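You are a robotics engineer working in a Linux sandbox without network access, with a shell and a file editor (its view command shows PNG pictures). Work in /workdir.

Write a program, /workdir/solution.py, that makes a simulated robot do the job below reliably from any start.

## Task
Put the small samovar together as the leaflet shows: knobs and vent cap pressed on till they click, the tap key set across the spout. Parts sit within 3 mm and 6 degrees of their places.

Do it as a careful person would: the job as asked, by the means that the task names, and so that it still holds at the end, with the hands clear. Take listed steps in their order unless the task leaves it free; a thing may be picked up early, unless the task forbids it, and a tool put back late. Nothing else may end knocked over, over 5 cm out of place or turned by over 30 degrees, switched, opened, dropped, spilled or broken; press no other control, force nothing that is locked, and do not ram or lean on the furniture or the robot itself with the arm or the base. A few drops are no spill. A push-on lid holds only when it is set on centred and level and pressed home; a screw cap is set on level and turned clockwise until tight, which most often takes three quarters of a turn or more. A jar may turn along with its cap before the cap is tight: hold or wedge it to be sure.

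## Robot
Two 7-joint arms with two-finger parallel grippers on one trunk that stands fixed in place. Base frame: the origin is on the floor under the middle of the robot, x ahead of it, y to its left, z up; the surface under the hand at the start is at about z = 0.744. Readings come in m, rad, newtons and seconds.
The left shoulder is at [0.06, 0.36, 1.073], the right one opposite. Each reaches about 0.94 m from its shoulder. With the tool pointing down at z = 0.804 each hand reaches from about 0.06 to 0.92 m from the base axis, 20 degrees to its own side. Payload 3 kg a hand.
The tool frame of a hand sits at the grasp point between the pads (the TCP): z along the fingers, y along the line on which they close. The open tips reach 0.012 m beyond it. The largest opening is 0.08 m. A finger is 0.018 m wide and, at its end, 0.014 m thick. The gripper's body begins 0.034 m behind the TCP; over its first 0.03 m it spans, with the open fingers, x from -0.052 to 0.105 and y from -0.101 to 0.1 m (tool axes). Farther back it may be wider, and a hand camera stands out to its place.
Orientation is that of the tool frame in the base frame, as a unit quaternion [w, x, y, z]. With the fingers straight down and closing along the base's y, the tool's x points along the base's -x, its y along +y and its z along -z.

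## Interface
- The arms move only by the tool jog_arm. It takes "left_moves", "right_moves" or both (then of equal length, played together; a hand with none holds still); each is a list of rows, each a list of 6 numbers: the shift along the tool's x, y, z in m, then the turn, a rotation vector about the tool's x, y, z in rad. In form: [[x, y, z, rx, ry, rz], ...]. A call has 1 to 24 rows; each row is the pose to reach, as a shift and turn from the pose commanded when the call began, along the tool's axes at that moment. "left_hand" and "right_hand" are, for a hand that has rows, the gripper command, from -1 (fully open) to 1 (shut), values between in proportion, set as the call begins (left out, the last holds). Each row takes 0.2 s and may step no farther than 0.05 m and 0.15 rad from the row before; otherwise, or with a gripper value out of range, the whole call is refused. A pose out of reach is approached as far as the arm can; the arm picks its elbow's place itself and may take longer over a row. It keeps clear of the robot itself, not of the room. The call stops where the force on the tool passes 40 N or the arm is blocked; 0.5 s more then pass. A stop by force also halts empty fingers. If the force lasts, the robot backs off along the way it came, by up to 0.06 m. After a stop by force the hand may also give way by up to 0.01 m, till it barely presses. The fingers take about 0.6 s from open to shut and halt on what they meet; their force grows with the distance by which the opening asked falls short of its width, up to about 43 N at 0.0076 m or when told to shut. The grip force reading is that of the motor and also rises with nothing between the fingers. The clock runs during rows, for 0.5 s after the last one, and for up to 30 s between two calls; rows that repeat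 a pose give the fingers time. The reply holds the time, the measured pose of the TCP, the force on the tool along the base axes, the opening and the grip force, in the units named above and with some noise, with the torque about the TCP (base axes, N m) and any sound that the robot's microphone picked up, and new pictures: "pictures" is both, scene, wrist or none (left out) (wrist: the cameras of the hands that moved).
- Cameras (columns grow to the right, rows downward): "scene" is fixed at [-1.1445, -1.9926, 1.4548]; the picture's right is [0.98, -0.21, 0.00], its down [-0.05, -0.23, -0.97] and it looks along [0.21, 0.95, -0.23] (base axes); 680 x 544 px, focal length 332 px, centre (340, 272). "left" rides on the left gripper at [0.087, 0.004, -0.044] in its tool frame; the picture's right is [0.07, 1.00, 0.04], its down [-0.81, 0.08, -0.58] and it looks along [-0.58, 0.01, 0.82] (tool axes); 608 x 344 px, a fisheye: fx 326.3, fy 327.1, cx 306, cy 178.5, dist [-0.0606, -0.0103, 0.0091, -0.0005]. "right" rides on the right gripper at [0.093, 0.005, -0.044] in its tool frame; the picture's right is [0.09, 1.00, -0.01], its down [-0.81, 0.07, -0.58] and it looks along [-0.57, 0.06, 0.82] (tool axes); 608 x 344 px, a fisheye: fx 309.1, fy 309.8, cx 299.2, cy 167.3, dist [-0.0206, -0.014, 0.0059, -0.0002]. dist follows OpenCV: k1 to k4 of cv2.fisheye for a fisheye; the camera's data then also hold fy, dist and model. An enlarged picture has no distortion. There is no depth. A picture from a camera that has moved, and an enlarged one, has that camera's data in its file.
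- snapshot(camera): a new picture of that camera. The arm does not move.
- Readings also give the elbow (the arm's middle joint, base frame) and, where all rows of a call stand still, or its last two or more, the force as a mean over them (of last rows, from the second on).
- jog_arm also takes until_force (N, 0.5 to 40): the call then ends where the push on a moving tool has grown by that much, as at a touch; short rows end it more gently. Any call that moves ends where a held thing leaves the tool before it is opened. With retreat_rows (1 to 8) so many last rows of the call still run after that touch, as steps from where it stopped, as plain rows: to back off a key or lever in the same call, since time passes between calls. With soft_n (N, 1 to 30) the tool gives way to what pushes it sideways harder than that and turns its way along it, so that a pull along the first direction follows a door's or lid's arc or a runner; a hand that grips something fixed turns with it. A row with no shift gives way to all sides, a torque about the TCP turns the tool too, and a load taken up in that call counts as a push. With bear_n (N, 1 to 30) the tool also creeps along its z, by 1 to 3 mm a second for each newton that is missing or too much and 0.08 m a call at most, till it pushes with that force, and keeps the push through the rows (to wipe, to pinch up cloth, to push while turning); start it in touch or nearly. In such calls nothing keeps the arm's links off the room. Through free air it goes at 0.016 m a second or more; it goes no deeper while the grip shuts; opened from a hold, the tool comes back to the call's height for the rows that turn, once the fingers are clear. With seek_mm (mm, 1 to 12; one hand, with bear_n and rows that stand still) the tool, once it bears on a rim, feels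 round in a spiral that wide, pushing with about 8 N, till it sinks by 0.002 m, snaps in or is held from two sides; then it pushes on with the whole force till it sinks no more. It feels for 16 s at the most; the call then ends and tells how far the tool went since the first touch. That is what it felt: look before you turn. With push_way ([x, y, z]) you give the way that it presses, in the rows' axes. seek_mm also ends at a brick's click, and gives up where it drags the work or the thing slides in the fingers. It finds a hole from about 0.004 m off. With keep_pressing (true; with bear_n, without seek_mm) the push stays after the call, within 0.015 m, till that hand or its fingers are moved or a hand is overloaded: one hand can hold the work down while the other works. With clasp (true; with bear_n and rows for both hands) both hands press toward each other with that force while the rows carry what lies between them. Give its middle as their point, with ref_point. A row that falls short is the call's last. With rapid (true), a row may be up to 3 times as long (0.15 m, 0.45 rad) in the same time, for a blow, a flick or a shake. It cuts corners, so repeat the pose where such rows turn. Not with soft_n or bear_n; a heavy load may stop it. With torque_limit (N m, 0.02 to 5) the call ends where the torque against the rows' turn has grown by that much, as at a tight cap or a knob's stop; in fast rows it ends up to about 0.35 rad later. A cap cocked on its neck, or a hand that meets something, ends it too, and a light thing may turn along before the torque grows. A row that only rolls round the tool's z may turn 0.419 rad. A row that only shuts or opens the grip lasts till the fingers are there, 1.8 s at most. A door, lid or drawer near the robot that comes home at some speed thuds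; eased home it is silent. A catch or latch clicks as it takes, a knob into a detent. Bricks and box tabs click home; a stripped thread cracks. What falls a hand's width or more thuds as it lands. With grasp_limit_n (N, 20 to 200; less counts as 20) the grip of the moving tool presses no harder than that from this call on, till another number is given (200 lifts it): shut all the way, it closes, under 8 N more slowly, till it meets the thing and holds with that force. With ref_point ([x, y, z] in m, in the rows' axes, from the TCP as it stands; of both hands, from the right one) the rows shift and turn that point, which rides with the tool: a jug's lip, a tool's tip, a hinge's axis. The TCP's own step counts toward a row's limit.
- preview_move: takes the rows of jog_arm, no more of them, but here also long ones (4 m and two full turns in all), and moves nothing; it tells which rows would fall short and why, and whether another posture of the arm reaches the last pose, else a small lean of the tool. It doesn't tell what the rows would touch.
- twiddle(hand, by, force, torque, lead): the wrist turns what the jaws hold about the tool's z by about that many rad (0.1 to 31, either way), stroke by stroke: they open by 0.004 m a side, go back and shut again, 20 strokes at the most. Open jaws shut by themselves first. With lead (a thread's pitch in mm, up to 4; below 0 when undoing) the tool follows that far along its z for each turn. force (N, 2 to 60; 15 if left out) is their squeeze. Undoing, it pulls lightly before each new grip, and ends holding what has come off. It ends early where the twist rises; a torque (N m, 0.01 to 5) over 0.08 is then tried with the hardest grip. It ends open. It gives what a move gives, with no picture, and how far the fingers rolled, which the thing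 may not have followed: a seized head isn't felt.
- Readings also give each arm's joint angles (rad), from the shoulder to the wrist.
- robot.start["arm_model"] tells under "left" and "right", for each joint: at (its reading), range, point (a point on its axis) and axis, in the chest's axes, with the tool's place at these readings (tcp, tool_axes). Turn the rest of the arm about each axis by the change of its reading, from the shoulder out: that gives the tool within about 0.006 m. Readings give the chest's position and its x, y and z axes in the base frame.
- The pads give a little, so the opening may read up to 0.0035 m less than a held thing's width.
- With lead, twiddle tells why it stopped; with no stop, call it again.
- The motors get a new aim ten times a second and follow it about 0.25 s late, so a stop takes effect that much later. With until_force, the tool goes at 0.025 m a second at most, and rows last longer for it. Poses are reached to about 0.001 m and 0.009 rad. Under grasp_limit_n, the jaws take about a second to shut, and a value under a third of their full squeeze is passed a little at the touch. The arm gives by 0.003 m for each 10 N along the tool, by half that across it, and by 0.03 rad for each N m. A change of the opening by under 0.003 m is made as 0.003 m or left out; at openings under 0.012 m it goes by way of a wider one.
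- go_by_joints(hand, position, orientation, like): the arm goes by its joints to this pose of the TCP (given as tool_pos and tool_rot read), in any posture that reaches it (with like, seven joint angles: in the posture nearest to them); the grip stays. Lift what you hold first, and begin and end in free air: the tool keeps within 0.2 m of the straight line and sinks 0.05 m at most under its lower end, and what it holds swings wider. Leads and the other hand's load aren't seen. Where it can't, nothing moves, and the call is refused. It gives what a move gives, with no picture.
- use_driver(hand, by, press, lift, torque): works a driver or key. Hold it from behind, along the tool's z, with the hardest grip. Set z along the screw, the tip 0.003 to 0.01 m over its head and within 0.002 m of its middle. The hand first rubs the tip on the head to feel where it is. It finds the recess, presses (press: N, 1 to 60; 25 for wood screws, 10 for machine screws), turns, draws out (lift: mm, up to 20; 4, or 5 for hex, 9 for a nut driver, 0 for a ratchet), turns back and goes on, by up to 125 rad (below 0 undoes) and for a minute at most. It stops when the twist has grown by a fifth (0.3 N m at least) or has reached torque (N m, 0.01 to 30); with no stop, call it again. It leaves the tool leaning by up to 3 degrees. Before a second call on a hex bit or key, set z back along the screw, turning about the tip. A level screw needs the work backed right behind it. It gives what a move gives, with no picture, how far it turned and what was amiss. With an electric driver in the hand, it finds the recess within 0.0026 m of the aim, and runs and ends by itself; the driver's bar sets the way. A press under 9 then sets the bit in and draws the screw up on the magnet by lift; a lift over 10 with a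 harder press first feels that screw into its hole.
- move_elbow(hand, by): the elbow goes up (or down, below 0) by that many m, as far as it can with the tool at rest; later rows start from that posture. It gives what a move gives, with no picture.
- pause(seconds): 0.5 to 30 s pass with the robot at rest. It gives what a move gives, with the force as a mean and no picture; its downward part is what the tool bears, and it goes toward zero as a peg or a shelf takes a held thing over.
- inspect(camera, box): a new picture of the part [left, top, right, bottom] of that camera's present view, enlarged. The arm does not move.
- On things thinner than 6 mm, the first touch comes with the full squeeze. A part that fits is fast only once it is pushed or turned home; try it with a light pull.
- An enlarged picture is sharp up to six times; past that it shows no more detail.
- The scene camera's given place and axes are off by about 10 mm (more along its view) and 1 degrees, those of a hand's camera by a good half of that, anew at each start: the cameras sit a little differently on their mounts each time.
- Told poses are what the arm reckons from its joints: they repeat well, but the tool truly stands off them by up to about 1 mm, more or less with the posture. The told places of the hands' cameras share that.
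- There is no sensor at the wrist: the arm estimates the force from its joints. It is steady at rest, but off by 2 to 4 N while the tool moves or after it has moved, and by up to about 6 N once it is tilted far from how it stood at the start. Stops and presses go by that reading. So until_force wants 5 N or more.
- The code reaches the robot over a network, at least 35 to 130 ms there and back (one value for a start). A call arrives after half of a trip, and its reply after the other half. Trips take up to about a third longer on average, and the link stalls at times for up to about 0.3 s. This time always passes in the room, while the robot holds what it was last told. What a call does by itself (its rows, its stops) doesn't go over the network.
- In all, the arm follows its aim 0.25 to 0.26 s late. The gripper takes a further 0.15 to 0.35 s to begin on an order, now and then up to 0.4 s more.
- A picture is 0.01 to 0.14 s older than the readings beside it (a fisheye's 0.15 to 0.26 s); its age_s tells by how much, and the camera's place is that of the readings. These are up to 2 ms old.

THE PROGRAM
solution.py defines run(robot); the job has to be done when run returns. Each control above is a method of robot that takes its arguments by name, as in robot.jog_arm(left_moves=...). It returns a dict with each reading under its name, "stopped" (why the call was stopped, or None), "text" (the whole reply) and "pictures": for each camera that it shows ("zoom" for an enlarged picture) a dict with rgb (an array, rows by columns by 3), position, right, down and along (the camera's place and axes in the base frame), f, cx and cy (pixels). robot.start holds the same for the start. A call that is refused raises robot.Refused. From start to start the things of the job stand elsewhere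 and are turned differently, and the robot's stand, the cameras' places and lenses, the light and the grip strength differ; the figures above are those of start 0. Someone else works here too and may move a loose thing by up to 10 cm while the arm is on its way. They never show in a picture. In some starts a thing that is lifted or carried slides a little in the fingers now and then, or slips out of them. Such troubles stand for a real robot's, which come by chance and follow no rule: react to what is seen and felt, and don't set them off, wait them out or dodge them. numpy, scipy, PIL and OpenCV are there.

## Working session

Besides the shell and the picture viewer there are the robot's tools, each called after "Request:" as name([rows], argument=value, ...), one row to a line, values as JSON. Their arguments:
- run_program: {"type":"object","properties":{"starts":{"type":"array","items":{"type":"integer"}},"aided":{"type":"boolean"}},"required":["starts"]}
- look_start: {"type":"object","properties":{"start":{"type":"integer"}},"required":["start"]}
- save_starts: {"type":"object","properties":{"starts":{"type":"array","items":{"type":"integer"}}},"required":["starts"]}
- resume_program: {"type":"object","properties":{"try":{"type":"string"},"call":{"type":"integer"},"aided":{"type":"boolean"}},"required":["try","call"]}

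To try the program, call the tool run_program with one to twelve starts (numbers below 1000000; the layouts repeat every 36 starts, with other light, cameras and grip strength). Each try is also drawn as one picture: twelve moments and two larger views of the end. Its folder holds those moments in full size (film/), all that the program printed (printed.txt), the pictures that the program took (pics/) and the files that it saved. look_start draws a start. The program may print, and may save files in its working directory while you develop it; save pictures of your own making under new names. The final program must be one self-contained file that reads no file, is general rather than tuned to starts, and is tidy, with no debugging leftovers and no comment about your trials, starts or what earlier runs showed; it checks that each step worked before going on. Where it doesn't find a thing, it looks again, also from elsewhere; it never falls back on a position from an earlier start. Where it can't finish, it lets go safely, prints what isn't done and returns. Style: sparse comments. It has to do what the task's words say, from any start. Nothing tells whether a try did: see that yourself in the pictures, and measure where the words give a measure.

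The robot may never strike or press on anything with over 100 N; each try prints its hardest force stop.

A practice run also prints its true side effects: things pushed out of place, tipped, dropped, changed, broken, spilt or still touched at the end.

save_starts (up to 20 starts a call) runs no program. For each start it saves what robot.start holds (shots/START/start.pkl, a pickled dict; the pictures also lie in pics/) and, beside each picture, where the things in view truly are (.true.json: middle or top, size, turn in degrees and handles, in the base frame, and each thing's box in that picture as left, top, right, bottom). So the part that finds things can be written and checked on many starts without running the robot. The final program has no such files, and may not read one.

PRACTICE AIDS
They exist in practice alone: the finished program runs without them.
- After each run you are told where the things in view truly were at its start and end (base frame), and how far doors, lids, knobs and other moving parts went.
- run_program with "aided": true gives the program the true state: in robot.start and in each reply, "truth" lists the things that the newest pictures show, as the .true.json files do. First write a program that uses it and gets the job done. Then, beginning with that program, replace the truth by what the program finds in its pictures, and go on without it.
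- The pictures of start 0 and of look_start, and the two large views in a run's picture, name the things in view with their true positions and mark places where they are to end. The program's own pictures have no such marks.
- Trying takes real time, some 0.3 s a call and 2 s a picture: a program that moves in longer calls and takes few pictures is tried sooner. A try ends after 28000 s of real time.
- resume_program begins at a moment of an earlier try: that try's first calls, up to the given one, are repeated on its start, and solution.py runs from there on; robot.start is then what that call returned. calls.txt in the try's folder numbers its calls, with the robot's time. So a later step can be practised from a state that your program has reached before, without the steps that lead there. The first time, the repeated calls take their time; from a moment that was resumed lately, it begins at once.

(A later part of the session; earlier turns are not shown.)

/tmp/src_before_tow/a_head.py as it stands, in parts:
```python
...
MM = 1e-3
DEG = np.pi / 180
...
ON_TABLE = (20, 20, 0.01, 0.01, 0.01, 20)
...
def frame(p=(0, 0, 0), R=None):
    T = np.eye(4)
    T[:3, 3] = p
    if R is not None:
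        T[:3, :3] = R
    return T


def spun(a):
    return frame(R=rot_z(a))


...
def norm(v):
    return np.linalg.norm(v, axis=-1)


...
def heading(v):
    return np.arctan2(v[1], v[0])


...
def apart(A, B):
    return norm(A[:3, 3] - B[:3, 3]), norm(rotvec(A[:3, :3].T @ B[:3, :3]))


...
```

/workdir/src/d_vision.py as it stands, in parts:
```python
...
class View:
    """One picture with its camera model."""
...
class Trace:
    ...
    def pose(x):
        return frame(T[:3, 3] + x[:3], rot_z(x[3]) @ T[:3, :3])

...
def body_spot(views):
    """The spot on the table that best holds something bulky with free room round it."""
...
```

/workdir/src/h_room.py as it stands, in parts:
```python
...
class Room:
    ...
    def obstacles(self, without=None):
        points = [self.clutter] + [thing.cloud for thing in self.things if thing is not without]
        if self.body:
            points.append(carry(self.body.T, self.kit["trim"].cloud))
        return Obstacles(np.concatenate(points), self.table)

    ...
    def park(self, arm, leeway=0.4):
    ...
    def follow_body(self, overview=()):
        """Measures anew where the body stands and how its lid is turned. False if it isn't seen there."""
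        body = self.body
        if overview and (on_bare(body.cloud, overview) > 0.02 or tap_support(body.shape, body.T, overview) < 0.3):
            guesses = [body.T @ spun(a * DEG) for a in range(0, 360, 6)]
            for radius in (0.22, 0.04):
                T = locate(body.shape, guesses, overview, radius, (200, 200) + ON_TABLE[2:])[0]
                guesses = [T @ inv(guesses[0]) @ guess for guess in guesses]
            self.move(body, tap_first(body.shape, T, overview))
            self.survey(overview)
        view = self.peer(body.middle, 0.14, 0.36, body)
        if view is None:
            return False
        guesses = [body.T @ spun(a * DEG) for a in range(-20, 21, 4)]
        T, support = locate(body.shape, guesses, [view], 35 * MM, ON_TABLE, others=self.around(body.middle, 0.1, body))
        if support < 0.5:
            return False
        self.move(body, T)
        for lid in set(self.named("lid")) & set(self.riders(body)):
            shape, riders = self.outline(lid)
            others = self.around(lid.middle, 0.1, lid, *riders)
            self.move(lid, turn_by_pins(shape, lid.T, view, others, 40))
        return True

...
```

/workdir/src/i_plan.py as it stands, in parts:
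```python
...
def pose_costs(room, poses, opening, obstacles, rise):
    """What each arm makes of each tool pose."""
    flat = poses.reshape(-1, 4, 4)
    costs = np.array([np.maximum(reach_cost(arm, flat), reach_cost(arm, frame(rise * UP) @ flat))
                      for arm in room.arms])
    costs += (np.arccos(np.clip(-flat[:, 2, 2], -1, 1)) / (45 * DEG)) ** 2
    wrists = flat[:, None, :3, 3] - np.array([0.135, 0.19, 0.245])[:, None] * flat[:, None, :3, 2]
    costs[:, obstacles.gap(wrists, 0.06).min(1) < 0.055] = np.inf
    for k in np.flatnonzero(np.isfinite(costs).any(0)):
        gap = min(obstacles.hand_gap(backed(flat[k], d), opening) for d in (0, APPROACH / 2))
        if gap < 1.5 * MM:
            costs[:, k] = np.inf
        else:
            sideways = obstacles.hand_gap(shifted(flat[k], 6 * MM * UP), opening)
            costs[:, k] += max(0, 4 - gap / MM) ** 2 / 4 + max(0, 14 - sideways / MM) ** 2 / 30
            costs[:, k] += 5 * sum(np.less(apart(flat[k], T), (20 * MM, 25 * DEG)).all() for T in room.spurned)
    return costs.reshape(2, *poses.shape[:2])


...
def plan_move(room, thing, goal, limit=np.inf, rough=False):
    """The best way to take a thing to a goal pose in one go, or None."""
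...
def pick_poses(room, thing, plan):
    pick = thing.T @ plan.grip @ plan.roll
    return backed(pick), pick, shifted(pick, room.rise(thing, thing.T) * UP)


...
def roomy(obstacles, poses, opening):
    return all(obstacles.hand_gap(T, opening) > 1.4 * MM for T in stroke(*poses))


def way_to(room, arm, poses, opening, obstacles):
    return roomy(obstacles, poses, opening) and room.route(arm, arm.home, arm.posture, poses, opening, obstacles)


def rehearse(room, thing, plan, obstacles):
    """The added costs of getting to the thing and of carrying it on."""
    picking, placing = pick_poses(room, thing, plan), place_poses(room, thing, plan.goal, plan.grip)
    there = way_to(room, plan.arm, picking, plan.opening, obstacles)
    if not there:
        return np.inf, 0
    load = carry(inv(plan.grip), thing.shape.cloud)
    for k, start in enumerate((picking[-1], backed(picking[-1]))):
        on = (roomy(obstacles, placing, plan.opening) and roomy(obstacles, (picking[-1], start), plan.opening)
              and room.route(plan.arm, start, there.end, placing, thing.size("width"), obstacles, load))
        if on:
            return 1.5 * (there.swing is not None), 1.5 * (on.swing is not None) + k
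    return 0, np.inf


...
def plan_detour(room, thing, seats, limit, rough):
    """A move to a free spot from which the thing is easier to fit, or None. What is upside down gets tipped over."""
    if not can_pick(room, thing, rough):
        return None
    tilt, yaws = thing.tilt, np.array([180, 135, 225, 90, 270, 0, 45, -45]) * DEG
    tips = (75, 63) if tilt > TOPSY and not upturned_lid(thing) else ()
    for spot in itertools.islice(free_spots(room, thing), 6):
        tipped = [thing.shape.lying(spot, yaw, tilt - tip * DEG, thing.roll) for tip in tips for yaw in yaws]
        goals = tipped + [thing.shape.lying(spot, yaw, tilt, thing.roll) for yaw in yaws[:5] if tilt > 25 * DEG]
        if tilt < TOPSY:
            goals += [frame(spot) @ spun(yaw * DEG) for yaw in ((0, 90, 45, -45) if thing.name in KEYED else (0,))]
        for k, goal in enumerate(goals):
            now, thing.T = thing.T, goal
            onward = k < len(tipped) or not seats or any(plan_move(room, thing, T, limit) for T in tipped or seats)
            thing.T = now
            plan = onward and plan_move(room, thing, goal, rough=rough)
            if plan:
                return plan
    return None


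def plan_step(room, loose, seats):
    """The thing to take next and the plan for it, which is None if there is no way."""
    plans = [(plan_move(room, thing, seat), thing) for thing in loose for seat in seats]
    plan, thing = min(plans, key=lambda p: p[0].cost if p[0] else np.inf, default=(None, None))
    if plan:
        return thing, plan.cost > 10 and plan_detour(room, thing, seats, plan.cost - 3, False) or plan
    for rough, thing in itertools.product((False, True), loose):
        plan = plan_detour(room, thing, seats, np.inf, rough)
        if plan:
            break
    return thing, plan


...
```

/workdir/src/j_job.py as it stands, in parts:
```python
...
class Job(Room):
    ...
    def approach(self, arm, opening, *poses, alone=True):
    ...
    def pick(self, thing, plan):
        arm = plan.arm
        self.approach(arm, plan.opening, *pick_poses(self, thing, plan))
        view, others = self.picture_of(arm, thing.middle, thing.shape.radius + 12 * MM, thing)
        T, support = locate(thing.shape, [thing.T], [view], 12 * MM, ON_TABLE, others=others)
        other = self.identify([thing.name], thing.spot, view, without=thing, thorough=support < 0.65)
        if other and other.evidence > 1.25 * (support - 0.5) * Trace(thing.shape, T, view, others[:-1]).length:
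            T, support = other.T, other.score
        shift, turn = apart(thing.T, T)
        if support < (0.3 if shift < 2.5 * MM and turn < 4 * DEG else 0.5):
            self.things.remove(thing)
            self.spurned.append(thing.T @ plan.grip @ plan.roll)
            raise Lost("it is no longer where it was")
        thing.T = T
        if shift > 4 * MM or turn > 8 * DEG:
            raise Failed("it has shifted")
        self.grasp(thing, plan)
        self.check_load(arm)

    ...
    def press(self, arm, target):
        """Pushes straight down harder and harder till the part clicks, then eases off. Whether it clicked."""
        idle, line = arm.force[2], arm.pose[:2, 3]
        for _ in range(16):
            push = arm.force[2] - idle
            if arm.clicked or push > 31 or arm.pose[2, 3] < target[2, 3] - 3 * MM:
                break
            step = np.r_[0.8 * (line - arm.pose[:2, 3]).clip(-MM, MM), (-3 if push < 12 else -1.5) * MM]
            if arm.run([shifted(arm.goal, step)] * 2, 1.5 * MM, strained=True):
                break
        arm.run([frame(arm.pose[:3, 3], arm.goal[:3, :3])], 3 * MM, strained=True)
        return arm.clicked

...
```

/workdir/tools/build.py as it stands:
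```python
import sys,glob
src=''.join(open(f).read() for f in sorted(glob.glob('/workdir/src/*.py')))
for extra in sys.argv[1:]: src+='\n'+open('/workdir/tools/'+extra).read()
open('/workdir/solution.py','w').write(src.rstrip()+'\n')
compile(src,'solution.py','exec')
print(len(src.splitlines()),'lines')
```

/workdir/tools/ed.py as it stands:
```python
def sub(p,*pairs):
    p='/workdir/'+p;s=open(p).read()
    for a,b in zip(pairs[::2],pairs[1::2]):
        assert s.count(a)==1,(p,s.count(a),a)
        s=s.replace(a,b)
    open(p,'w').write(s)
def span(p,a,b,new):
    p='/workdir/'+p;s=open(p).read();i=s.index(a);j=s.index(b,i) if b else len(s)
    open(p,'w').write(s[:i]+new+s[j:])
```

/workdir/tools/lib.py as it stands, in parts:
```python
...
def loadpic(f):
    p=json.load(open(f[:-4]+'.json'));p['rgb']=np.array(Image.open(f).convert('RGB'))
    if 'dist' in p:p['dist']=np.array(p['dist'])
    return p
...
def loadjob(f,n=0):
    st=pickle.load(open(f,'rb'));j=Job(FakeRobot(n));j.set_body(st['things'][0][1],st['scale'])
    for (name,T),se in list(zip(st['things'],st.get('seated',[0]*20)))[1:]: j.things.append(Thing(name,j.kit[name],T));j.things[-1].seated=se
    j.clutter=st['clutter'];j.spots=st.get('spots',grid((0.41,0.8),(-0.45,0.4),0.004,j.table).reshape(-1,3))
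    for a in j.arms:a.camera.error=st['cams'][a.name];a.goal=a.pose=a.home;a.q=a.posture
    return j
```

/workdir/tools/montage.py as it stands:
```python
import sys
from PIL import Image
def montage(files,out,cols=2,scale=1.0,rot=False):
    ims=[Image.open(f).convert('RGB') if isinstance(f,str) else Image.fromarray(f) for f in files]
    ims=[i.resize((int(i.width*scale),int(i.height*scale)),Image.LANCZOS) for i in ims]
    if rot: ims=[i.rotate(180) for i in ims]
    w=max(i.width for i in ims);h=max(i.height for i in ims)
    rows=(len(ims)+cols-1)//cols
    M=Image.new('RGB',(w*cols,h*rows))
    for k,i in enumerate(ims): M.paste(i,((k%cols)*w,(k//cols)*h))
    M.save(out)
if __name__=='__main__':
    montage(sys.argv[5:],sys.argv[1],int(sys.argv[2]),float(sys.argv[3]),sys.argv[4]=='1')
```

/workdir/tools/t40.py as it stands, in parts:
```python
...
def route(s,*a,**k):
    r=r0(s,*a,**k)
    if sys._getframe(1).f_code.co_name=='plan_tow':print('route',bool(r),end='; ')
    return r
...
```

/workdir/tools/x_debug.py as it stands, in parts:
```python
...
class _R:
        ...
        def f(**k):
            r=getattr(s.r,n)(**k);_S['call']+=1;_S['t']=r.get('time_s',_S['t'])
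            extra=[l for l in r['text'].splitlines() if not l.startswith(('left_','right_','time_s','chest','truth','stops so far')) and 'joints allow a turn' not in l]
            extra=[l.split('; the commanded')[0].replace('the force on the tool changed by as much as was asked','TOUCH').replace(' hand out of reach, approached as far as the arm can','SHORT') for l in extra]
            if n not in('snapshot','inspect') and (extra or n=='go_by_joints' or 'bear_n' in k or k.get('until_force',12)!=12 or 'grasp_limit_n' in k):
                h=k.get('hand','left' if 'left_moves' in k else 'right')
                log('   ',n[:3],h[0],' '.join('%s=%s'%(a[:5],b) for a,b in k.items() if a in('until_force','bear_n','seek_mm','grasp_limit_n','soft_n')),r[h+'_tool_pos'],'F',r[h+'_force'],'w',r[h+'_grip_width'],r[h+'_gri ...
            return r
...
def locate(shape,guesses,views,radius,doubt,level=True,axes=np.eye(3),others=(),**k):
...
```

```bash
cd /workdir; grep -v "go_ \|None None\|search_seats\|follow_body" runs/036_start118/log.txt | sed 's/F \[[^]]*\]//' | cut -c1-170 | sed -n '/fit lid/,$p' | head -48; grep -n "force" runs/036_start118/log.txt | cut -c1-250
```

```text
[153 327s] fit lid 
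[153 327s]   plan knob [0.5912 0.0529 0.7466] -> [ 0.7003 -0.0873  0.9094] False left cost 4.5 lean 25/65 7.3s
[158 344s]   fit013 pick knob sup 0.00 d=[ -3.9 -10.3   0. ] r=[0.  0.  0.5]
[158 344s] fit FAILED it is no longer where it was
[200 425s] identify knob 0.81 [0.5919 0.1289 0.7485] tilt 180
[200 425s] take_stock body 1.00 lid 1.00 crown 0.83 damper 0.86 basket 1.00 knob 0.73 cap 0.83 key 1.00 knob 0.81
[200 425s]   plan knob [0.7551 0.0768 0.7466] -> [0.4942 0.108  0.7466] False left cost 0.1 lean 5/5 7.2s
[205 444s]   fit017 pick knob sup 0.83 d=[ 0.1 -0.8 -0. ] r=[-0.   0.   0.3]
[205 444s] identify knob 0.83 [0.7552 0.0759 0.7466] tilt 90
[208 449s]     jog l grasp=45 [0.7534, 0.0756, 0.7524]  w 0.0158 42.5 
[213 460s]   fit018 look_at_load knob sup 0.88 d=[ 0.4 -0.1 -0.3] r=[-0.   0.4  0. ]
[215 463s]     jog l until=7 [0.4822, 0.1088, 0.7522]  w 0.0158 42.3 
[219 467s] identify knob 0.84 [0.4832 0.114  0.7466] tilt 90
[219 467s]   plan knob [0.4832 0.114  0.7466] -> [ 0.6343 -0.144   0.9094] False right cost 6.7 lean 50/40 4.2s
[228 502s]   fit019 pick knob sup 0.85 d=[ 0.3  0.4 -0. ] r=[-0.   0.  -0.2]
[228 502s] identify knob 0.86 [0.4835 0.1143 0.7466] tilt 90
[231 507s]     jog r grasp=45 [0.4776, 0.1138, 0.7543]  w 0.0156 42.0 
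[237 525s]   fit020 look_at_seat lid sup 0.82 d=[0.4 0.3 0. ] r=[-0.  -0.   0.7]
[238 525s]   fit021 look_at_load knob sup 0.87 d=[ 0.5  0.3 -0.5] r=[ 2.8 -6.5 -0.1]
[241 528s]   fit022 look_at_load knob sup 0.87 d=[-0.1 -0.1  0. ] r=[ 0. -0.  0.]
[243 531s]     jog r until=7 [0.6295, -0.1463, 0.9329]  w 0.0156 42.5 stopped in row 6 (right hand): TOUCH
[243 531s]   press short 6.1
[254 545s]     jog r  [0.6307, -0.1464, 0.9258]  w 0.0156 42.4 stopped in row 3 (right hand): the force on the tool passed its limit at 40 N (the readings are from after 
[255 545s]   pressed False d=[ 1.2  0.  -1. ] r=[ 0.3 -1.   0.1] [-0.9  1.2  2. ]
[259 550s]   fit023 look_at_result knob sup 0.92 d=[-0.6 -0.1  1.8] r=[-0.1 -0.  -0. ]
[262 558s]     jog r until=7 [0.6377, -0.1404, 0.9449]  w 0.0 32.5 stopped in row 10 (right hand): TOUCH
[262 558s]   press short 2.3
[265 563s]     jog r  [0.6377, -0.1402, 0.9436]  w 0.0 32.8 heard: snap
[266 564s]   pressed True d=[0.5 0.9 1.2] r=[-0.2  0.2 -0.2] [2.3 1.5 0.1]
[267 565s] fit knob 
[267 565s]   plan knob [0.5919 0.1289 0.7485] -> [0.535  0.085  0.7507] False right cost 5.4 lean 50/25 11.0s
[272 589s]   fit024 pick knob sup 0.92 d=[0.5 0.4 0. ] r=[-0.  0. -0.]
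[272 589s] identify knob 0.92 [0.5924 0.1293 0.7485] tilt 180
[276 595s]     jog r grasp=45 [0.5888, 0.1331, 0.7548]  w 0.0154 41.9 
[279 600s] fit FAILED the arm found no way to carry it
[284 608s]     jog r until=7 [0.5885, 0.1331, 0.7548]  w 0.0154 42.0 
[288 612s] identify knob 0.91 [0.5924 0.1293 0.7485] tilt 180
[288 612s]   plan knob [0.5924 0.1293 0.7485] -> [0.535  0.085  0.7507] False right cost 10.4 lean 50/25 11.3s
[292 627s]   fit025 pick knob sup 0.92 d=[-0.1 -0.   0. ] r=[-0.  0. -0.]
[292 627s] identify knob 0.92 [0.5924 0.1293 0.7485] tilt 180
[295 632s]     jog r grasp=45 [0.5889, 0.1325, 0.7539]  w 0.0154 42.3 
[298 637s] fit FAILED the arm found no way to carry it
[303 645s]     jog r until=7 [0.5888, 0.1326, 0.7538]  w 0.0154 42.4 
[307 649s] identify knob 0.89 [0.5921 0.1296 0.7485] tilt 180
[307 649s]   plan knob [0.5921 0.1296 0.7485] -> [0.535  0.085  0.7507] False right cost 15.4 lean 50/25 11.0s
[311 663s]   fit026 pick knob sup 0.92 d=[ 0.  -0.3  0. ] r=[-0. -0. -0.]
[311 663s] identify knob 0.92 [0.5921 0.1293 0.7485] tilt 180
[314 668s]     jog r grasp=45 [0.5887, 0.1324, 0.754]  w 0.0154 41.5 
69:[254 545s]     jog r  [0.6307, -0.1464, 0.9258] F [-1.4, 1.6, 3.0] w 0.0156 42.4 stopped in row 3 (right hand): the force on the tool passed its limit at 40 N (the readings are from after the stop)
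```

```bash
cd /workdir/tools; python - <<'EOF'
from ed import *
sub('src/i_plan.py','''            costs[:, k] += 5 * sum(np.less(apart(flat[k], T), (20 * MM, 25 * DEG)).all() for T in room.spurned)''',
'''            failures = sum(np.less(apart(flat[k], T), (20 * MM, 25 * DEG)).all() for T in room.spurned)
            costs[:, k] += 5 * failures if failures < 3 else np.inf''',
'''def way_to(room, arm, poses, opening, obstacles):
    return roomy(obstacles, poses, opening) and room.route(arm, arm.home, arm.posture, poses, opening, obstacles)
''','''def way_to(room, arm, poses, opening, obstacles, parked=True):
    start = (arm.home, arm.posture) if parked else (arm.goal, arm.q)
    return roomy(obstacles, poses, opening) and room.route(arm, *start, poses, opening, obstacles)
''','def rehearse(room, thing, plan, obstacles):','def rehearse(room, thing, plan, obstacles, parked=True):',
'''    there = way_to(room, plan.arm, picking, plan.opening, obstacles)''','''    there = way_to(room, plan.arm, picking, plan.opening, obstacles, parked)''',
'''            plan = onward and plan_move(room, thing, goal, rough=rough)''','''            plan = onward and plan_move(room, thing, goal, max(limit, 10), rough)''',
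'''    for rough, thing in itertools.product((False, True), loose):
        plan = plan_detour(room, thing, seats, np.inf, rough)''','''    for rough, limit, thing in itertools.product((False, True), (10, np.inf)[not room.spurned:], loose):
        plan = plan_detour(room, thing, seats, limit, rough)''')
sub('src/j_job.py','''        arm = plan.arm
        self.approach(arm, plan.opening, *pick_poses(self, thing, plan))
        view''','''        arm = plan.arm
        if np.inf in rehearse(self, thing, plan, self.obstacles(thing), parked=False):
            self.park(arm, 0.05)
        self.approach(arm, plan.opening, *pick_poses(self, thing, plan))
        view''',
'''        idle, line = arm.force[2], arm.pose[:2, 3]
        for _ in range(16):
            push = arm.force[2] - idle
            if arm.clicked or push > 31 or arm.pose[2, 3] < target[2, 3] - 3 * MM:
                break
            step = np.r_[0.8 * (line - arm.pose[:2, 3]).clip(-MM, MM), (-3 if push < 12 else -1.5) * MM]''',
'''        idle, line = arm.force, arm.pose[:2, 3]
        for _ in range(18):
            push = norm(arm.force - idle)
            if arm.clicked or push > 31 or arm.pose[2, 3] < target[2, 3] - 3 * MM:
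                break
            step = np.r_[0.8 * (line - arm.pose[:2, 3]).clip(-MM, MM), np.interp(push, (8, 22), (-3, -1)) * MM]''')
EOF
grep -v "go_ \|None None\|search_seats\|follow_body" ../runs/036_start120/log.txt | sed 's/F \[[^]]*\]//' | cut -c1-170 | sed -n '/take_stock/,/fit key/p' | head -50
```

```text
[87 187s] take_stock body 1.00 lid 0.87 crown 0.83 damper 0.89 knob 0.77 knob 0.84 basket 0.84 cap 0.87 key 0.84
[87 187s]   plan key [ 0.5129 -0.1301  0.7765] -> [0.484  0.196  0.7502] True left cost 0.2 lean 0/0 5.3s
[93 226s]   fit001 pick key sup 0.82 d=[ 0.1 -0.3  0. ] r=[ 0.  -0.   0.3]
[93 226s] identify key 0.82 [ 0.513  -0.1303  0.7765] tilt 0
[96 232s]     jog l grasp=45 [0.5135, -0.1302, 0.7851]  w 0.0154 39.9 
[102 246s]     jog l until=7 [0.4838, 0.1959, 0.7851]  w 0.0154 40.1 stopped in row 9 (left hand): TOUCH
[106 250s] identify key 0.81 [0.4839 0.1958 0.7765] tilt 0
[106 250s]   plan key [0.4839 0.1958 0.7765] -> [ 0.5555 -0.0573  0.8232] False left cost 2.0 lean 30/30 0.3s
[110 260s]   fit002 pick key sup 0.78 d=[-0.7 -0.7  0. ] r=[ 0.  -0.  -1.3]
[110 260s] identify key 0.78 [0.4832 0.1951 0.7765] tilt 0
[114 266s]     jog l grasp=45 [0.4834, 0.1965, 0.7864]  w 0.0301 39.7 
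[115 268s]     jog l  [0.483, 0.1963, 0.8084]  w 0.0 20.2 stopped in row 2 (left hand): the held thing left the tool
[115 268s] fit FAILED it is not in the fingers
[154 356s] identify key 0.62 [0.4916 0.1558 0.7583] tilt 100
[157 364s] identify key 0.83 [0.4925 0.156  0.7583] tilt 100
[157 364s] take_stock body 1.00 lid 0.87 crown 0.83 damper 0.89 knob 0.77 knob 0.84 basket 0.84 cap 0.87 key 0.83
[157 364s]   plan key [0.4925 0.156  0.7583] -> [0.5024 0.1776 0.7626] False left cost 0.9 lean 15/15 1.4s
[163 385s]   fit005 pick key sup 0.85 d=[-0.3  0.2 -0. ] r=[-0.  -0.   0.1]
[163 385s] identify key 0.85 [0.4922 0.1562 0.7583] tilt 99
[167 392s]     jog l grasp=45 [0.4913, 0.1501, 0.7635]  w 0.0298 40.3 
[169 396s]     jog l  [0.4284, 0.1806, 0.9009]  w 0.0 30.5 stopped in row 8 (left hand): the held thing left the tool
[170 397s] fit FAILED it is not in the fingers
[210 502s] identify key 0.70 [0.3497 0.2945 0.7584] tilt 100
[214 527s] identify key 0.62 [0.3502 0.2947 0.7564] tilt 100
[230 628s] take_stock body 1.00 lid 0.87 crown 0.83 damper 0.89 knob 0.77 knob 0.84 basket 0.84 cap 0.87 key 0.70
[230 628s] tow_body FAILED no way was found to fetch it
[230 628s] fit FAILED no way was found to fetch it
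[268 751s] identify key 0.82 [0.35   0.2945 0.7583] tilt 100
[268 751s] take_stock body 1.00 lid 0.87 crown 0.83 damper 0.89 knob 0.77 knob 0.84 basket 0.84 cap 0.87 key 0.82
[268 751s]   plan key [0.35   0.2945 0.7583] -> [0.51   0.196  0.7626] False right cost 0.8 lean 10/10 2.1s
[274 774s]   fit010 pick key sup 0.83 d=[ 0.3 -0.3 -0. ] r=[ 0.   0.  -0.3]
[274 774s] identify key 0.65 [0.3504 0.2941 0.7583] tilt 100
[278 781s]     jog r grasp=45 [0.3443, 0.294, 0.7638]  w 0.0294 40.5 
[282 786s]   fit011 look_at_load key sup 0.79 d=[ 0.6  0.5 -0.1] r=[-0.1 -0.4  0.2]
[284 789s]     jog r until=7 [0.4775, 0.1964, 0.7637]  w 0.0294 40.2 
[288 793s] identify key 0.82 [0.4839 0.1967 0.7583] tilt 99
[288 793s]   plan key [0.4839 0.1967 0.7583] -> [ 0.5554 -0.0573  0.8232] False left cost 5.6 lean 10/89 0.4s
[295 818s]   fit012 pick key sup 0.84 d=[-0.2  0.1  0. ] r=[ 0.  -0.   0.1]
[295 818s] identify key 0.84 [0.4838 0.1967 0.7583] tilt 100
[299 826s]     jog l grasp=45 [0.4778, 0.197, 0.763]  w 0.0294 39.8 
[304 839s]   fit013 look_at_seat body sup 0.61 d=[-0.6 -1.7 -0.2] r=[ 0. -0. -0.]
[305 839s]   fit014 look_at_load key sup 0.79 d=[-0.1 -0.2 -0.4] r=[-0.3  0.3 -0.6]
[310 846s]     jog l until=7 [0.553, -0.0635, 0.8532]  w 0.0294 40.1 stopped in row 11 (left hand): TOUCH
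[314 850s]   fit015 look_at_result key sup 0.80 d=[ 0.8  0.1 -0.6] r=[0.1 0.  0.2]
[314 850s] fit key 
```

```bash
cd /workdir/tools; python - <<'EOF'
from ed import *
sub('src/i_plan.py','max(limit, 10), rough)','limit, rough)','(10, np.inf)[not room.spurned:]','(10, np.inf)')
EOF
cd ..; python tools/build.py x_debug.py
```

```text
2270 lines
```

Request:
run_program(starts=[118,121,122,123,124,125], aided=true)

```text
start 118: the program ran to its end; ended at 678 s after 343 calls; force stops 0; side effects: none; picture: runs/037_start118/film.png
truly, at the start (base frame, m): trefoil tap key middle [0.676, -0.258, 0.763], turned 20.0 degrees; charcoal basket middle [0.639, 0.096, 0.766], turned -91.0 degrees; samovar lid ring middle [0.712, 0.259, 0.751], turned -144.0 degrees; chimney damper middle [0.504, -0.081, 0.749], turned -78.0 degrees; pierced crown middle [0.802, -0.337, 0.766], turned -90.0 degrees; black lid knob middle [0.591, 0.053, 0.746], turned 113.0 degrees; black lid knob middle [0.755, 0.076, 0.746], turned -172.0 degrees; copper vent cap middle [0.473, -0.004, 0.744], turned 148.0 degrees; samovar body middle [0.645, -0.09, 0.839], turned -139.0 degrees
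truly, at the end (base frame, m): trefoil tap key middle [0.595, -0.032, 0.834], turned -140.0 degrees; charcoal basket middle [0.667, -0.116, 0.922], turned -110.0 degrees; samovar lid ring middle [0.667, -0.116, 0.911], turned -139.0 degrees; chimney damper middle [0.667, -0.115, 0.956], turned -71.0 degrees; pierced crown middle [0.667, -0.115, 0.938], turned -64.0 degrees; black lid knob middle [0.701, -0.087, 0.92], turned 71.0 degrees; black lid knob middle [0.634, -0.144, 0.92], turned -142.0 degrees; copper vent cap middle [0.639, -0.083, 0.916], turned 157.0 degrees
cap: it is no longer where it was
The samovar is put together.

start 121: the program ran to its end; ended at 572 s after 291 calls; force stops 0; side effects: none; picture: runs/037_start121/film.png
truly, at the start (base frame, m): trefoil tap key middle [0.715, -0.279, 0.768], turned 153.0 degrees; charcoal basket middle [0.716, 0.06, 0.771], turned 119.0 degrees; samovar lid ring middle [0.708, 0.212, 0.755], turned 22.0 degrees; chimney damper middle [0.501, 0.106, 0.754], turned 150.0 degrees; pierced crown middle [0.705, -0.491, 0.771], turned -174.0 degrees; black lid knob middle [0.527, -0.283, 0.75], turned 88.0 degrees; black lid knob middle [0.491, -0.111, 0.75], turned -3.0 degrees; copper vent cap middle [0.58, 0.135, 0.749], turned 80.0 degrees; samovar body middle [0.731, -0.139, 0.844], turned -61.0 degrees
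truly, at the end (base frame, m): trefoil tap key middle [0.664, -0.177, 0.839], turned 119.0 degrees; charcoal basket middle [0.761, -0.123, 0.929], turned 83.0 degrees; samovar lid ring middle [0.761, -0.123, 0.917], turned -59.0 degrees; chimney damper middle [0.761, -0.123, 0.963], turned 119.0 degrees; pierced crown middle [0.762, -0.123, 0.945], turned -143.0 degrees; black lid knob middle [0.739, -0.085, 0.926], turned 149.0 degrees; black lid knob middle [0.784, -0.161, 0.926], turned -89.0 degrees; copper vent cap middle [0.723, -0.145, 0.923], turned 49.0 degrees
The samovar is put together.

start 122: the program ran to its end; ended at 757 s after 352 calls; force stops 0; side effects: none; picture: runs/037_start122/film.png
truly, at the start (base frame, m): trefoil tap key middle [0.694, -0.248, 0.776], turned 43.0 degrees; charcoal basket middle [0.733, 0.341, 0.78], turned -114.0 degrees; samovar lid ring middle [0.687, 0.176, 0.762], turned -80.0 degrees; chimney damper middle [0.721, -0.298, 0.76], turned 144.0 degrees; pierced crown middle [0.841, -0.325, 0.78], turned -57.0 degrees; black lid knob middle [0.381, 0.082, 0.756], turned 9.0 degrees; black lid knob middle [0.51, -0.105, 0.756], turned 15.0 degrees; copper vent cap middle [0.582, 0.224, 0.755], turned -107.0 degrees; samovar body middle [0.655, -0.057, 0.862], turned -83.0 degrees; small samovar leaflet middle [0.929, 0.166, 0.878], turned -88.0 degrees
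truly, at the end (base frame, m): trefoil tap key middle [0.571, -0.063, 0.856], turned -85.0 degrees; charcoal basket middle [0.695, -0.05, 0.958], turned -152.0 degrees; samovar lid ring middle [0.695, -0.051, 0.944], turned -84.0 degrees; chimney damper middle [0.695, -0.051, 0.996], turned 165.0 degrees; pierced crown middle [0.696, -0.052, 0.976], turned -37.0 degrees; black lid knob middle [0.7, -0.1, 0.955], turned -54.0 degrees; black lid knob middle [0.69, -0.001, 0.955], turned 159.0 degrees; copper vent cap middle [0.646, -0.056, 0.951], turned -133.0 degrees
knob: it did not stay where it was set down
The samovar is put together.

start 123: the program ran to its end; ended at 888 s after 402 calls; force stops 0; side effects: none; picture: runs/037_start123/film.png
truly, at the start (base frame, m): trefoil tap key middle [0.789, -0.334, 0.767], turned 149.0 degrees; charcoal basket middle [0.755, -0.223, 0.771], turned -108.0 degrees; samovar lid ring middle [0.715, 0.327, 0.753], turned 11.0 degrees; chimney damper middle [0.537, -0.016, 0.751], turned 153.0 degrees; pierced crown middle [0.48, 0.219, 0.771], turned 102.0 degrees; black lid knob middle [0.811, 0.085, 0.748], turned -99.0 degrees; black lid knob middle [0.399, -0.006, 0.748], turned 110.0 degrees; copper vent cap middle [0.595, -0.14, 0.746], turned -127.0 degrees; samovar body middle [0.687, 0.012, 0.852], turned -91.0 degrees
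truly, at the end (base frame, m): trefoil tap key middle [0.575, -0.178, 0.846], turned 132.0 degrees; charcoal basket middle [0.666, -0.096, 0.945], turned -141.0 degrees; samovar lid ring middle [0.666, -0.096, 0.932], turned -48.0 degrees; chimney damper middle [0.666, -0.096, 0.983], turned 150.0 degrees; pierced crown middle [0.666, -0.096, 0.963], turned 70.0 degrees; black lid knob middle [0.699, -0.132, 0.942], turned -90.0 degrees; black lid knob middle [0.633, -0.059, 0.942], turned 103.0 degrees; copper vent cap middle [0.629, -0.129, 0.939], turned -116.0 degrees
crown: it is no longer where it was
The samovar is put together.

start 124: the program ran to its end; ended at 638 s after 297 calls; force stops 0; side effects: none; picture: runs/037_start124/film.png
truly, at the start (base frame, m): trefoil tap key middle [0.878, -0.2, 0.773], turned 31.0 degrees; charcoal basket middle [0.629, -0.062, 0.776], turned 41.0 degrees; samovar lid ring middle [0.761, 0.184, 0.761], turned -173.0 degrees; chimney damper middle [0.581, 0.016, 0.759], turned -63.0 degrees; pierced crown middle [0.696, -0.362, 0.776], turned 102.0 degrees; black lid knob middle [0.77, -0.37, 0.755], turned 14.0 degrees; black lid knob middle [0.719, -0.464, 0.755], turned 121.0 degrees; copper vent cap middle [0.558, -0.082, 0.754], turned 154.0 degrees; samovar body middle [0.699, -0.16, 0.848], turned -109.0 degrees
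truly, at the end (base frame, m): trefoil tap key middle [0.878, -0.2, 0.773], turned 31.0 degrees; charcoal basket middle [0.468, -0.223, 0.776], turned 26.0 degrees; samovar lid ring middle [0.761, 0.184, 0.761], turned -173.0 degrees; chimney damper middle [0.444, -0.087, 0.759], turned -78.0 degrees; pierced crown middle [0.696, -0.362, 0.776], turned 102.0 degrees; black lid knob middle [0.77, -0.37, 0.755], turned 14.0 degrees; black lid knob middle [0.719, -0.464, 0.755], turned 121.0 degrees; copper vent cap middle [0.558, -0.082, 0.754], turned 154.0 degrees
body: the body did not get to its new place
key: no way was found to fetch it
Stopped: the body is no longer to be seen. Not done: key, basket, lid, knob, knob, cap, damper, crown.

start 125: the program ran to its end; ended at 732 s after 347 calls; force stops 0; side effects: none; picture: runs/037_start125/film.png
truly, at the start (base frame, m): trefoil tap key middle [0.747, -0.288, 0.758], turned 4.0 degrees; charcoal basket middle [0.478, -0.023, 0.761], turned 3.0 degrees; samovar lid ring middle [0.606, 0.206, 0.745], turned 79.0 degrees; chimney damper middle [0.618, 0.114, 0.743], turned 138.0 degrees; pierced crown middle [0.772, -0.37, 0.761], turned 143.0 degrees; black lid knob middle [0.499, -0.127, 0.74], turned 25.0 degrees; black lid knob middle [0.603, -0.244, 0.74], turned -154.0 degrees; copper vent cap middle [0.465, -0.228, 0.739], turned -43.0 degrees; samovar body middle [0.679, -0.088, 0.835], turned -99.0 degrees
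truly, at the end (base frame, m): trefoil tap key middle [0.603, -0.077, 0.829], turned 82.0 degrees; charcoal basket middle [0.713, -0.093, 0.92], turned -22.0 degrees; samovar lid ring middle [0.712, -0.093, 0.908], turned -98.0 degrees; chimney damper middle [0.713, -0.093, 0.954], turned 118.0 degrees; pierced crown middle [0.712, -0.093, 0.936], turned 165.0 degrees; black lid knob middle [0.718, -0.049, 0.917], turned 70.0 degrees; black lid knob middle [0.705, -0.137, 0.917], turned -70.0 degrees; copper vent cap middle [0.668, -0.087, 0.914], turned -38.0 degrees
The samovar is put together.
```

```bash
cd /workdir; grep -v "go_ \|None None\|search_seats" runs/037_start124/log.txt | sed 's/F \[[^]]*\]//' | cut -c1-170 | sed -n '/take_stock/,$p' | head -50
```

```text
[86 177s] take_stock body 1.00 lid 0.87 crown 0.85 damper 0.86 cap 0.87 basket 0.86 key 0.80 knob 0.86 knob 0.79
[92 224s]   fit001 pick damper sup 0.93 d=[ 0.1  0.3 -0. ] r=[ 0. -0.  0.]
[92 224s] identify damper 0.93 [0.5809 0.0158 0.7591] tilt 0
[95 230s]     jog l grasp=45 [0.5806, 0.016, 0.772]  w 0.011 30.9 
[99 234s]   fit002 look_at_load damper sup 0.83 d=[ 0.2 -1.  -0.4] r=[-0.5 -0.6  0. ]
[101 238s]     jog l until=7 [0.444, -0.0867, 0.7719]  w 0.011 30.7 
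[105 242s] identify damper 0.90 [ 0.4436 -0.0872  0.7591] tilt 0
[109 250s]   fit003 pick basket sup 0.83 d=[ 0.2  0.2 -0. ] r=[-0. -0.  0.]
[109 250s] identify basket 0.83 [ 0.629  -0.0621  0.7762] tilt 0
[112 255s]     jog l grasp=45 [0.6294, -0.0625, 0.8078]  w 0.0305 30.6 
[116 262s]   fit004 look_at_load basket sup 0.82 d=[-0.2 -0.5 -0.6] r=[ 0.1 -0.3 -0. ]
[118 266s]     jog l until=7 [0.4692, -0.2237, 0.808]  w 0.0305 30.5 
[122 269s] identify basket 0.77 [ 0.4684 -0.2233  0.7762] tilt 0
[126 278s]     jog l grasp=45 [0.63, -0.1366, 0.8338]  w 0.0205 30.9 
[127 283s]     jog l  [0.4587, 0.1599, 0.8334]  w 0.0 24.3 stopped in row 22 (left hand): the held thing left the tool
[129 287s] tow_body FAILED the body did not get to its new place
[152 329s]   fit005 follow_body body sup 0.22 d=[175.2 122.    0. ] r=[ -0.   -0.  -88.8]
[152 329s]   fit006 follow_body body sup 0.28 d=[  4.7 -14.   -0. ] r=[-0.   0.  -0.3]
[155 340s]   fit007 follow_body body sup 0.20 d=[23.4 -2.8  0. ] r=[ 0.   0.  35.1]
[155 340s] follow_body False lid [np.float64(26.1)]
[176 376s]   fit008 follow_body body sup 0.23 d=[  5.8 205.4   0. ] r=[ -0.   -0.  -84.9]
[176 376s]   fit009 follow_body body sup 0.29 d=[-4.4  9.9 -0. ] r=[ -0.   -0.  -56.3]
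[183 402s]   fit010 follow_body body sup 0.20 d=[16.4  3.1  0. ] r=[0.  0.  9.2]
[183 402s] follow_body False lid [np.float64(167.3)]
[211 455s]   fit011 follow_body body sup 0.19 d=[16.2  3.1 -0. ] r=[0.  0.  9.4]
[211 455s] follow_body False lid [np.float64(167.3)]
[211 455s] tow_body FAILED no way was found to fetch it
[211 455s] fit FAILED no way was found to fetch it
[239 516s]   fit012 follow_body body sup 0.19 d=[16.5  3.2  0. ] r=[0.  0.  9.3]
[239 516s] follow_body False lid [np.float64(167.3)]
[261 553s]   fit013 follow_body body sup 0.28 d=[  5.1 -53.1   0. ] r=[ 0.   0.  73.1]
[261 553s]   fit014 follow_body body sup 0.28 d=[-0.9  1.3  0. ] r=[ 0.   0.  -0.2]
[267 573s]   fit015 follow_body body sup 0.19 d=[  4.3 -33.7  -0. ] r=[ 0.  -0.  13.1]
[267 573s] follow_body False lid [np.float64(94.4)]
[289 611s]   fit016 follow_body body sup 0.26 d=[-1.2 45.5 -0. ] r=[ -0.  -0. -76.]
[289 611s]   fit017 follow_body body sup 0.27 d=[ 6.3  0.6 -0. ] r=[-0.  -0.  -4.3]
[295 631s]   fit018 follow_body body sup 0.20 d=[9.4 7.8 0. ] r=[ 0.   0.  17.1]
[295 631s] follow_body False lid [np.float64(174.7)]
[297 638s] maxrss 397 cpu 112
```

```bash
cd /workdir/tools; ls ../runs/037_start124/pics/*t.png | tr '\n' ' ' | sed 's#../runs/037_start124/pics/##g'; python montage.py ../view/a.png 2 1 0 $(ls ../runs/037_start124/pics/*t.png | sed -n 9,14p)
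```

```text
000_left.png 000_right.png 007_left.png 011_left.png 015_left.png 022_right.png 025_right.png 029_right.png 165_left.png 168_left.png 171_left.png 177_right.png 180_right.png 183_right.png 191_left.png 194_left.png 197_left.png 203_right.png 206_right.png 209_right.png 223_left.png 226_left.png 229_left.png 235_right.png 238_right.png 241_right.png 253_left.png 257_left.png 260_left.png 265_right.png 268_right.png 271_right.png 283_left.png 286_left.png 290_left.png 295_right.png 298_right.png 301_right.png 313_left.png 316_left.png 319_left.png 325_right.png 328_right.png 331_right.png 
```

View /workdir/view/a.png

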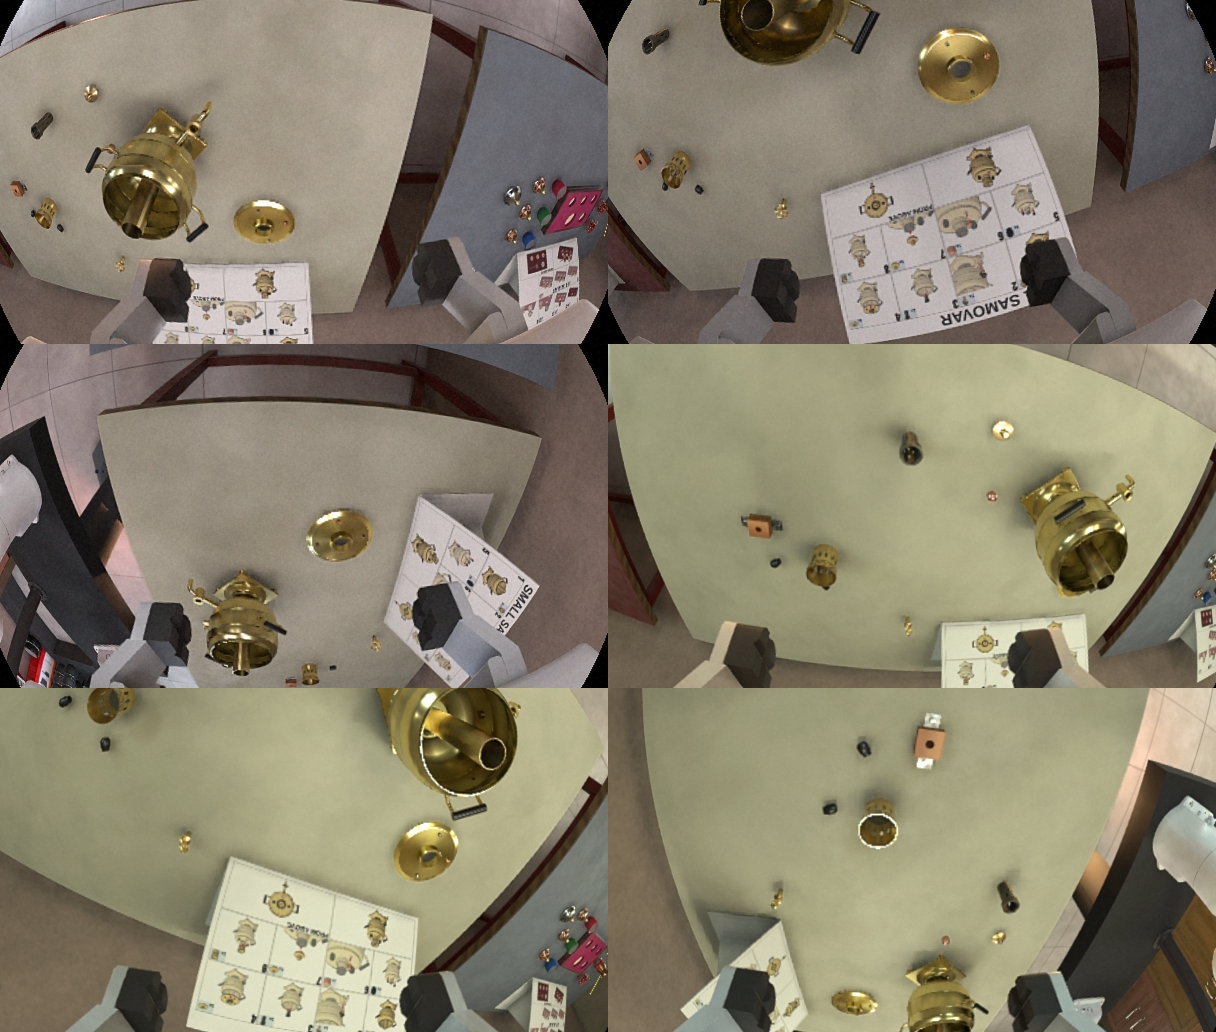

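```bash
cd /workdir/tools; python - <<'EOF'
from ed import *
sub('src/h_room.py','''            guesses = [body.T @ spun(a * DEG) for a in range(0, 360, 6)]
            for radius in (0.22, 0.04):
                T = locate(body.shape, guesses, overview, radius, (200, 200) + ON_TABLE[2:])[0]
                guesses = [T @ inv(guesses[0]) @ guess for guess in guesses]
''','''            T = frame(np.r_[body_spot(overview)[:2], self.table])
            for radius in (0.08, 0.02):
                guesses = [T @ spun(a * DEG) for a in range(0, 360, 6)]
                T = locate(body.shape, guesses, overview, radius, (80, 80) + ON_TABLE[2:])[0]
''')
EOF
cat > t44.py <<'EOF'
from lib import *
for r in sys.argv[1:]:
  d=f'../runs/{r}';fs=[f for f in sorted(glob.glob(d+'/pics/*t.png'),key=lambda f:int(f.split('/')[-1].split('_')[0])) if '/000_' not in f]
  e=loadjob(d+'/end.pkl');print(r,'end',e.body.T[:2,3],round(heading(e.body.T[:,0])/DEG))
  for k in range(6,min(len(fs)-5,24),6):
    j=loadjob(d+'/state.pkl');cams={a.name:a.camera for a in j.arms}
    vs=[View(loadpic(f),cams[f[:-4].split('_')[-1]]) for f in fs[k:k+6]]
    j.body.T=frame([0.5,0.45,j.table]);j.peer=lambda *a:None
    j.follow_body(vs);print('  ',j.body.T[:2,3],round(heading(j.body.T[:,0])/DEG),flush=True)
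EOF
OMP_NUM_THREADS=1 python t44.py 037_start124 035_start111 032_start49 032_start50 036_start114 037_start123 035_start108
```

```text
037_start124 end [0.921  0.1455] -77
   [0.5636 0.0383] 131
   [0.5639 0.0383] 131
   [0.5635 0.0384] 131
035_start111 end [0.5398 0.0487] 144
   [ 0.6836 -0.1032] -139
   [ 0.6836 -0.1032] -139
   [ 0.6837 -0.1033] -139
032_start49 end [ 0.7563 -0.1094] -166
   [ 0.7592 -0.1232] -151
   [ 0.7553 -0.1106] -167
   [ 0.7551 -0.1103] -167
032_start50 end [0.5495 0.0695] 154
   [ 0.6922 -0.0529] -172
   [ 0.692  -0.0532] -173
   [0.5484 0.069 ] 154
036_start114 end [ 0.6104 -0.1153] 143
   [ 0.6096 -0.1157] 143
037_start123 end [ 0.6658 -0.096 ] -138
   [ 0.6647 -0.0966] -138
035_start108 end [ 0.7644 -0.2464] 155
   [ 0.764  -0.2469] 155
   [ 0.7642 -0.2472] 155
```

```bash
cd /workdir; python tools/build.py x_debug.py; grep -v "go_ \|None None\|search_seats\|follow_body" runs/037_start122/log.txt | sed 's/F \[[^]]*\]//' | cut -c1-170 | grep -B7 -A5 "did not stay"
```

```text
2270 lines
[187 411s] fit knob 
[187 411s]   plan knob [ 0.5099 -0.1048  0.7565] -> [0.5157 0.14   0.7565] False left cost 4.3 lean 45/45 23.2s
[195 458s]   fit016 pick knob sup 0.90 d=[-0.2  0.2  0. ] r=[ 0.  -0.   0.6]
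[195 458s] identify knob 0.90 [ 0.5097 -0.1044  0.7565] tilt 90
[199 464s]     jog l grasp=45 [0.5128, -0.1039, 0.7621]  w 0.0183 24.7 
[206 485s]   fit017 look_at_load knob sup 0.88 d=[-0.8  0.   4.5] r=[  0.4 -21.5  -0.6]
[208 489s]     jog l until=7 [0.5035, 0.1395, 0.7765]  w 0.0183 24.6 stopped in row 4 (left hand): TOUCH
[212 492s] fit FAILED it did not stay where it was set down
[213 508s]     jog l until=15 [0.5491, 0.1418, 1.1067]  w 0.0293 0.0 
[249 577s] identify knob 0.85 [0.4704 0.1653 0.7565] tilt 90
[249 577s] take_stock body 1.00 lid 1.00 crown 0.87 damper 0.87 basket 1.00 knob 1.00 cap 0.90 key 1.00 knob 0.85
[249 577s]   plan knob [0.4704 0.1653 0.7565] -> [ 0.6911 -0.0026  0.9432] False right cost 5.1 lean 25/65 1.6s
[257 604s]   fit020 pick knob sup 0.84 d=[ 1.9 -1.  -0. ] r=[-0.  -0.  -0.5]
```

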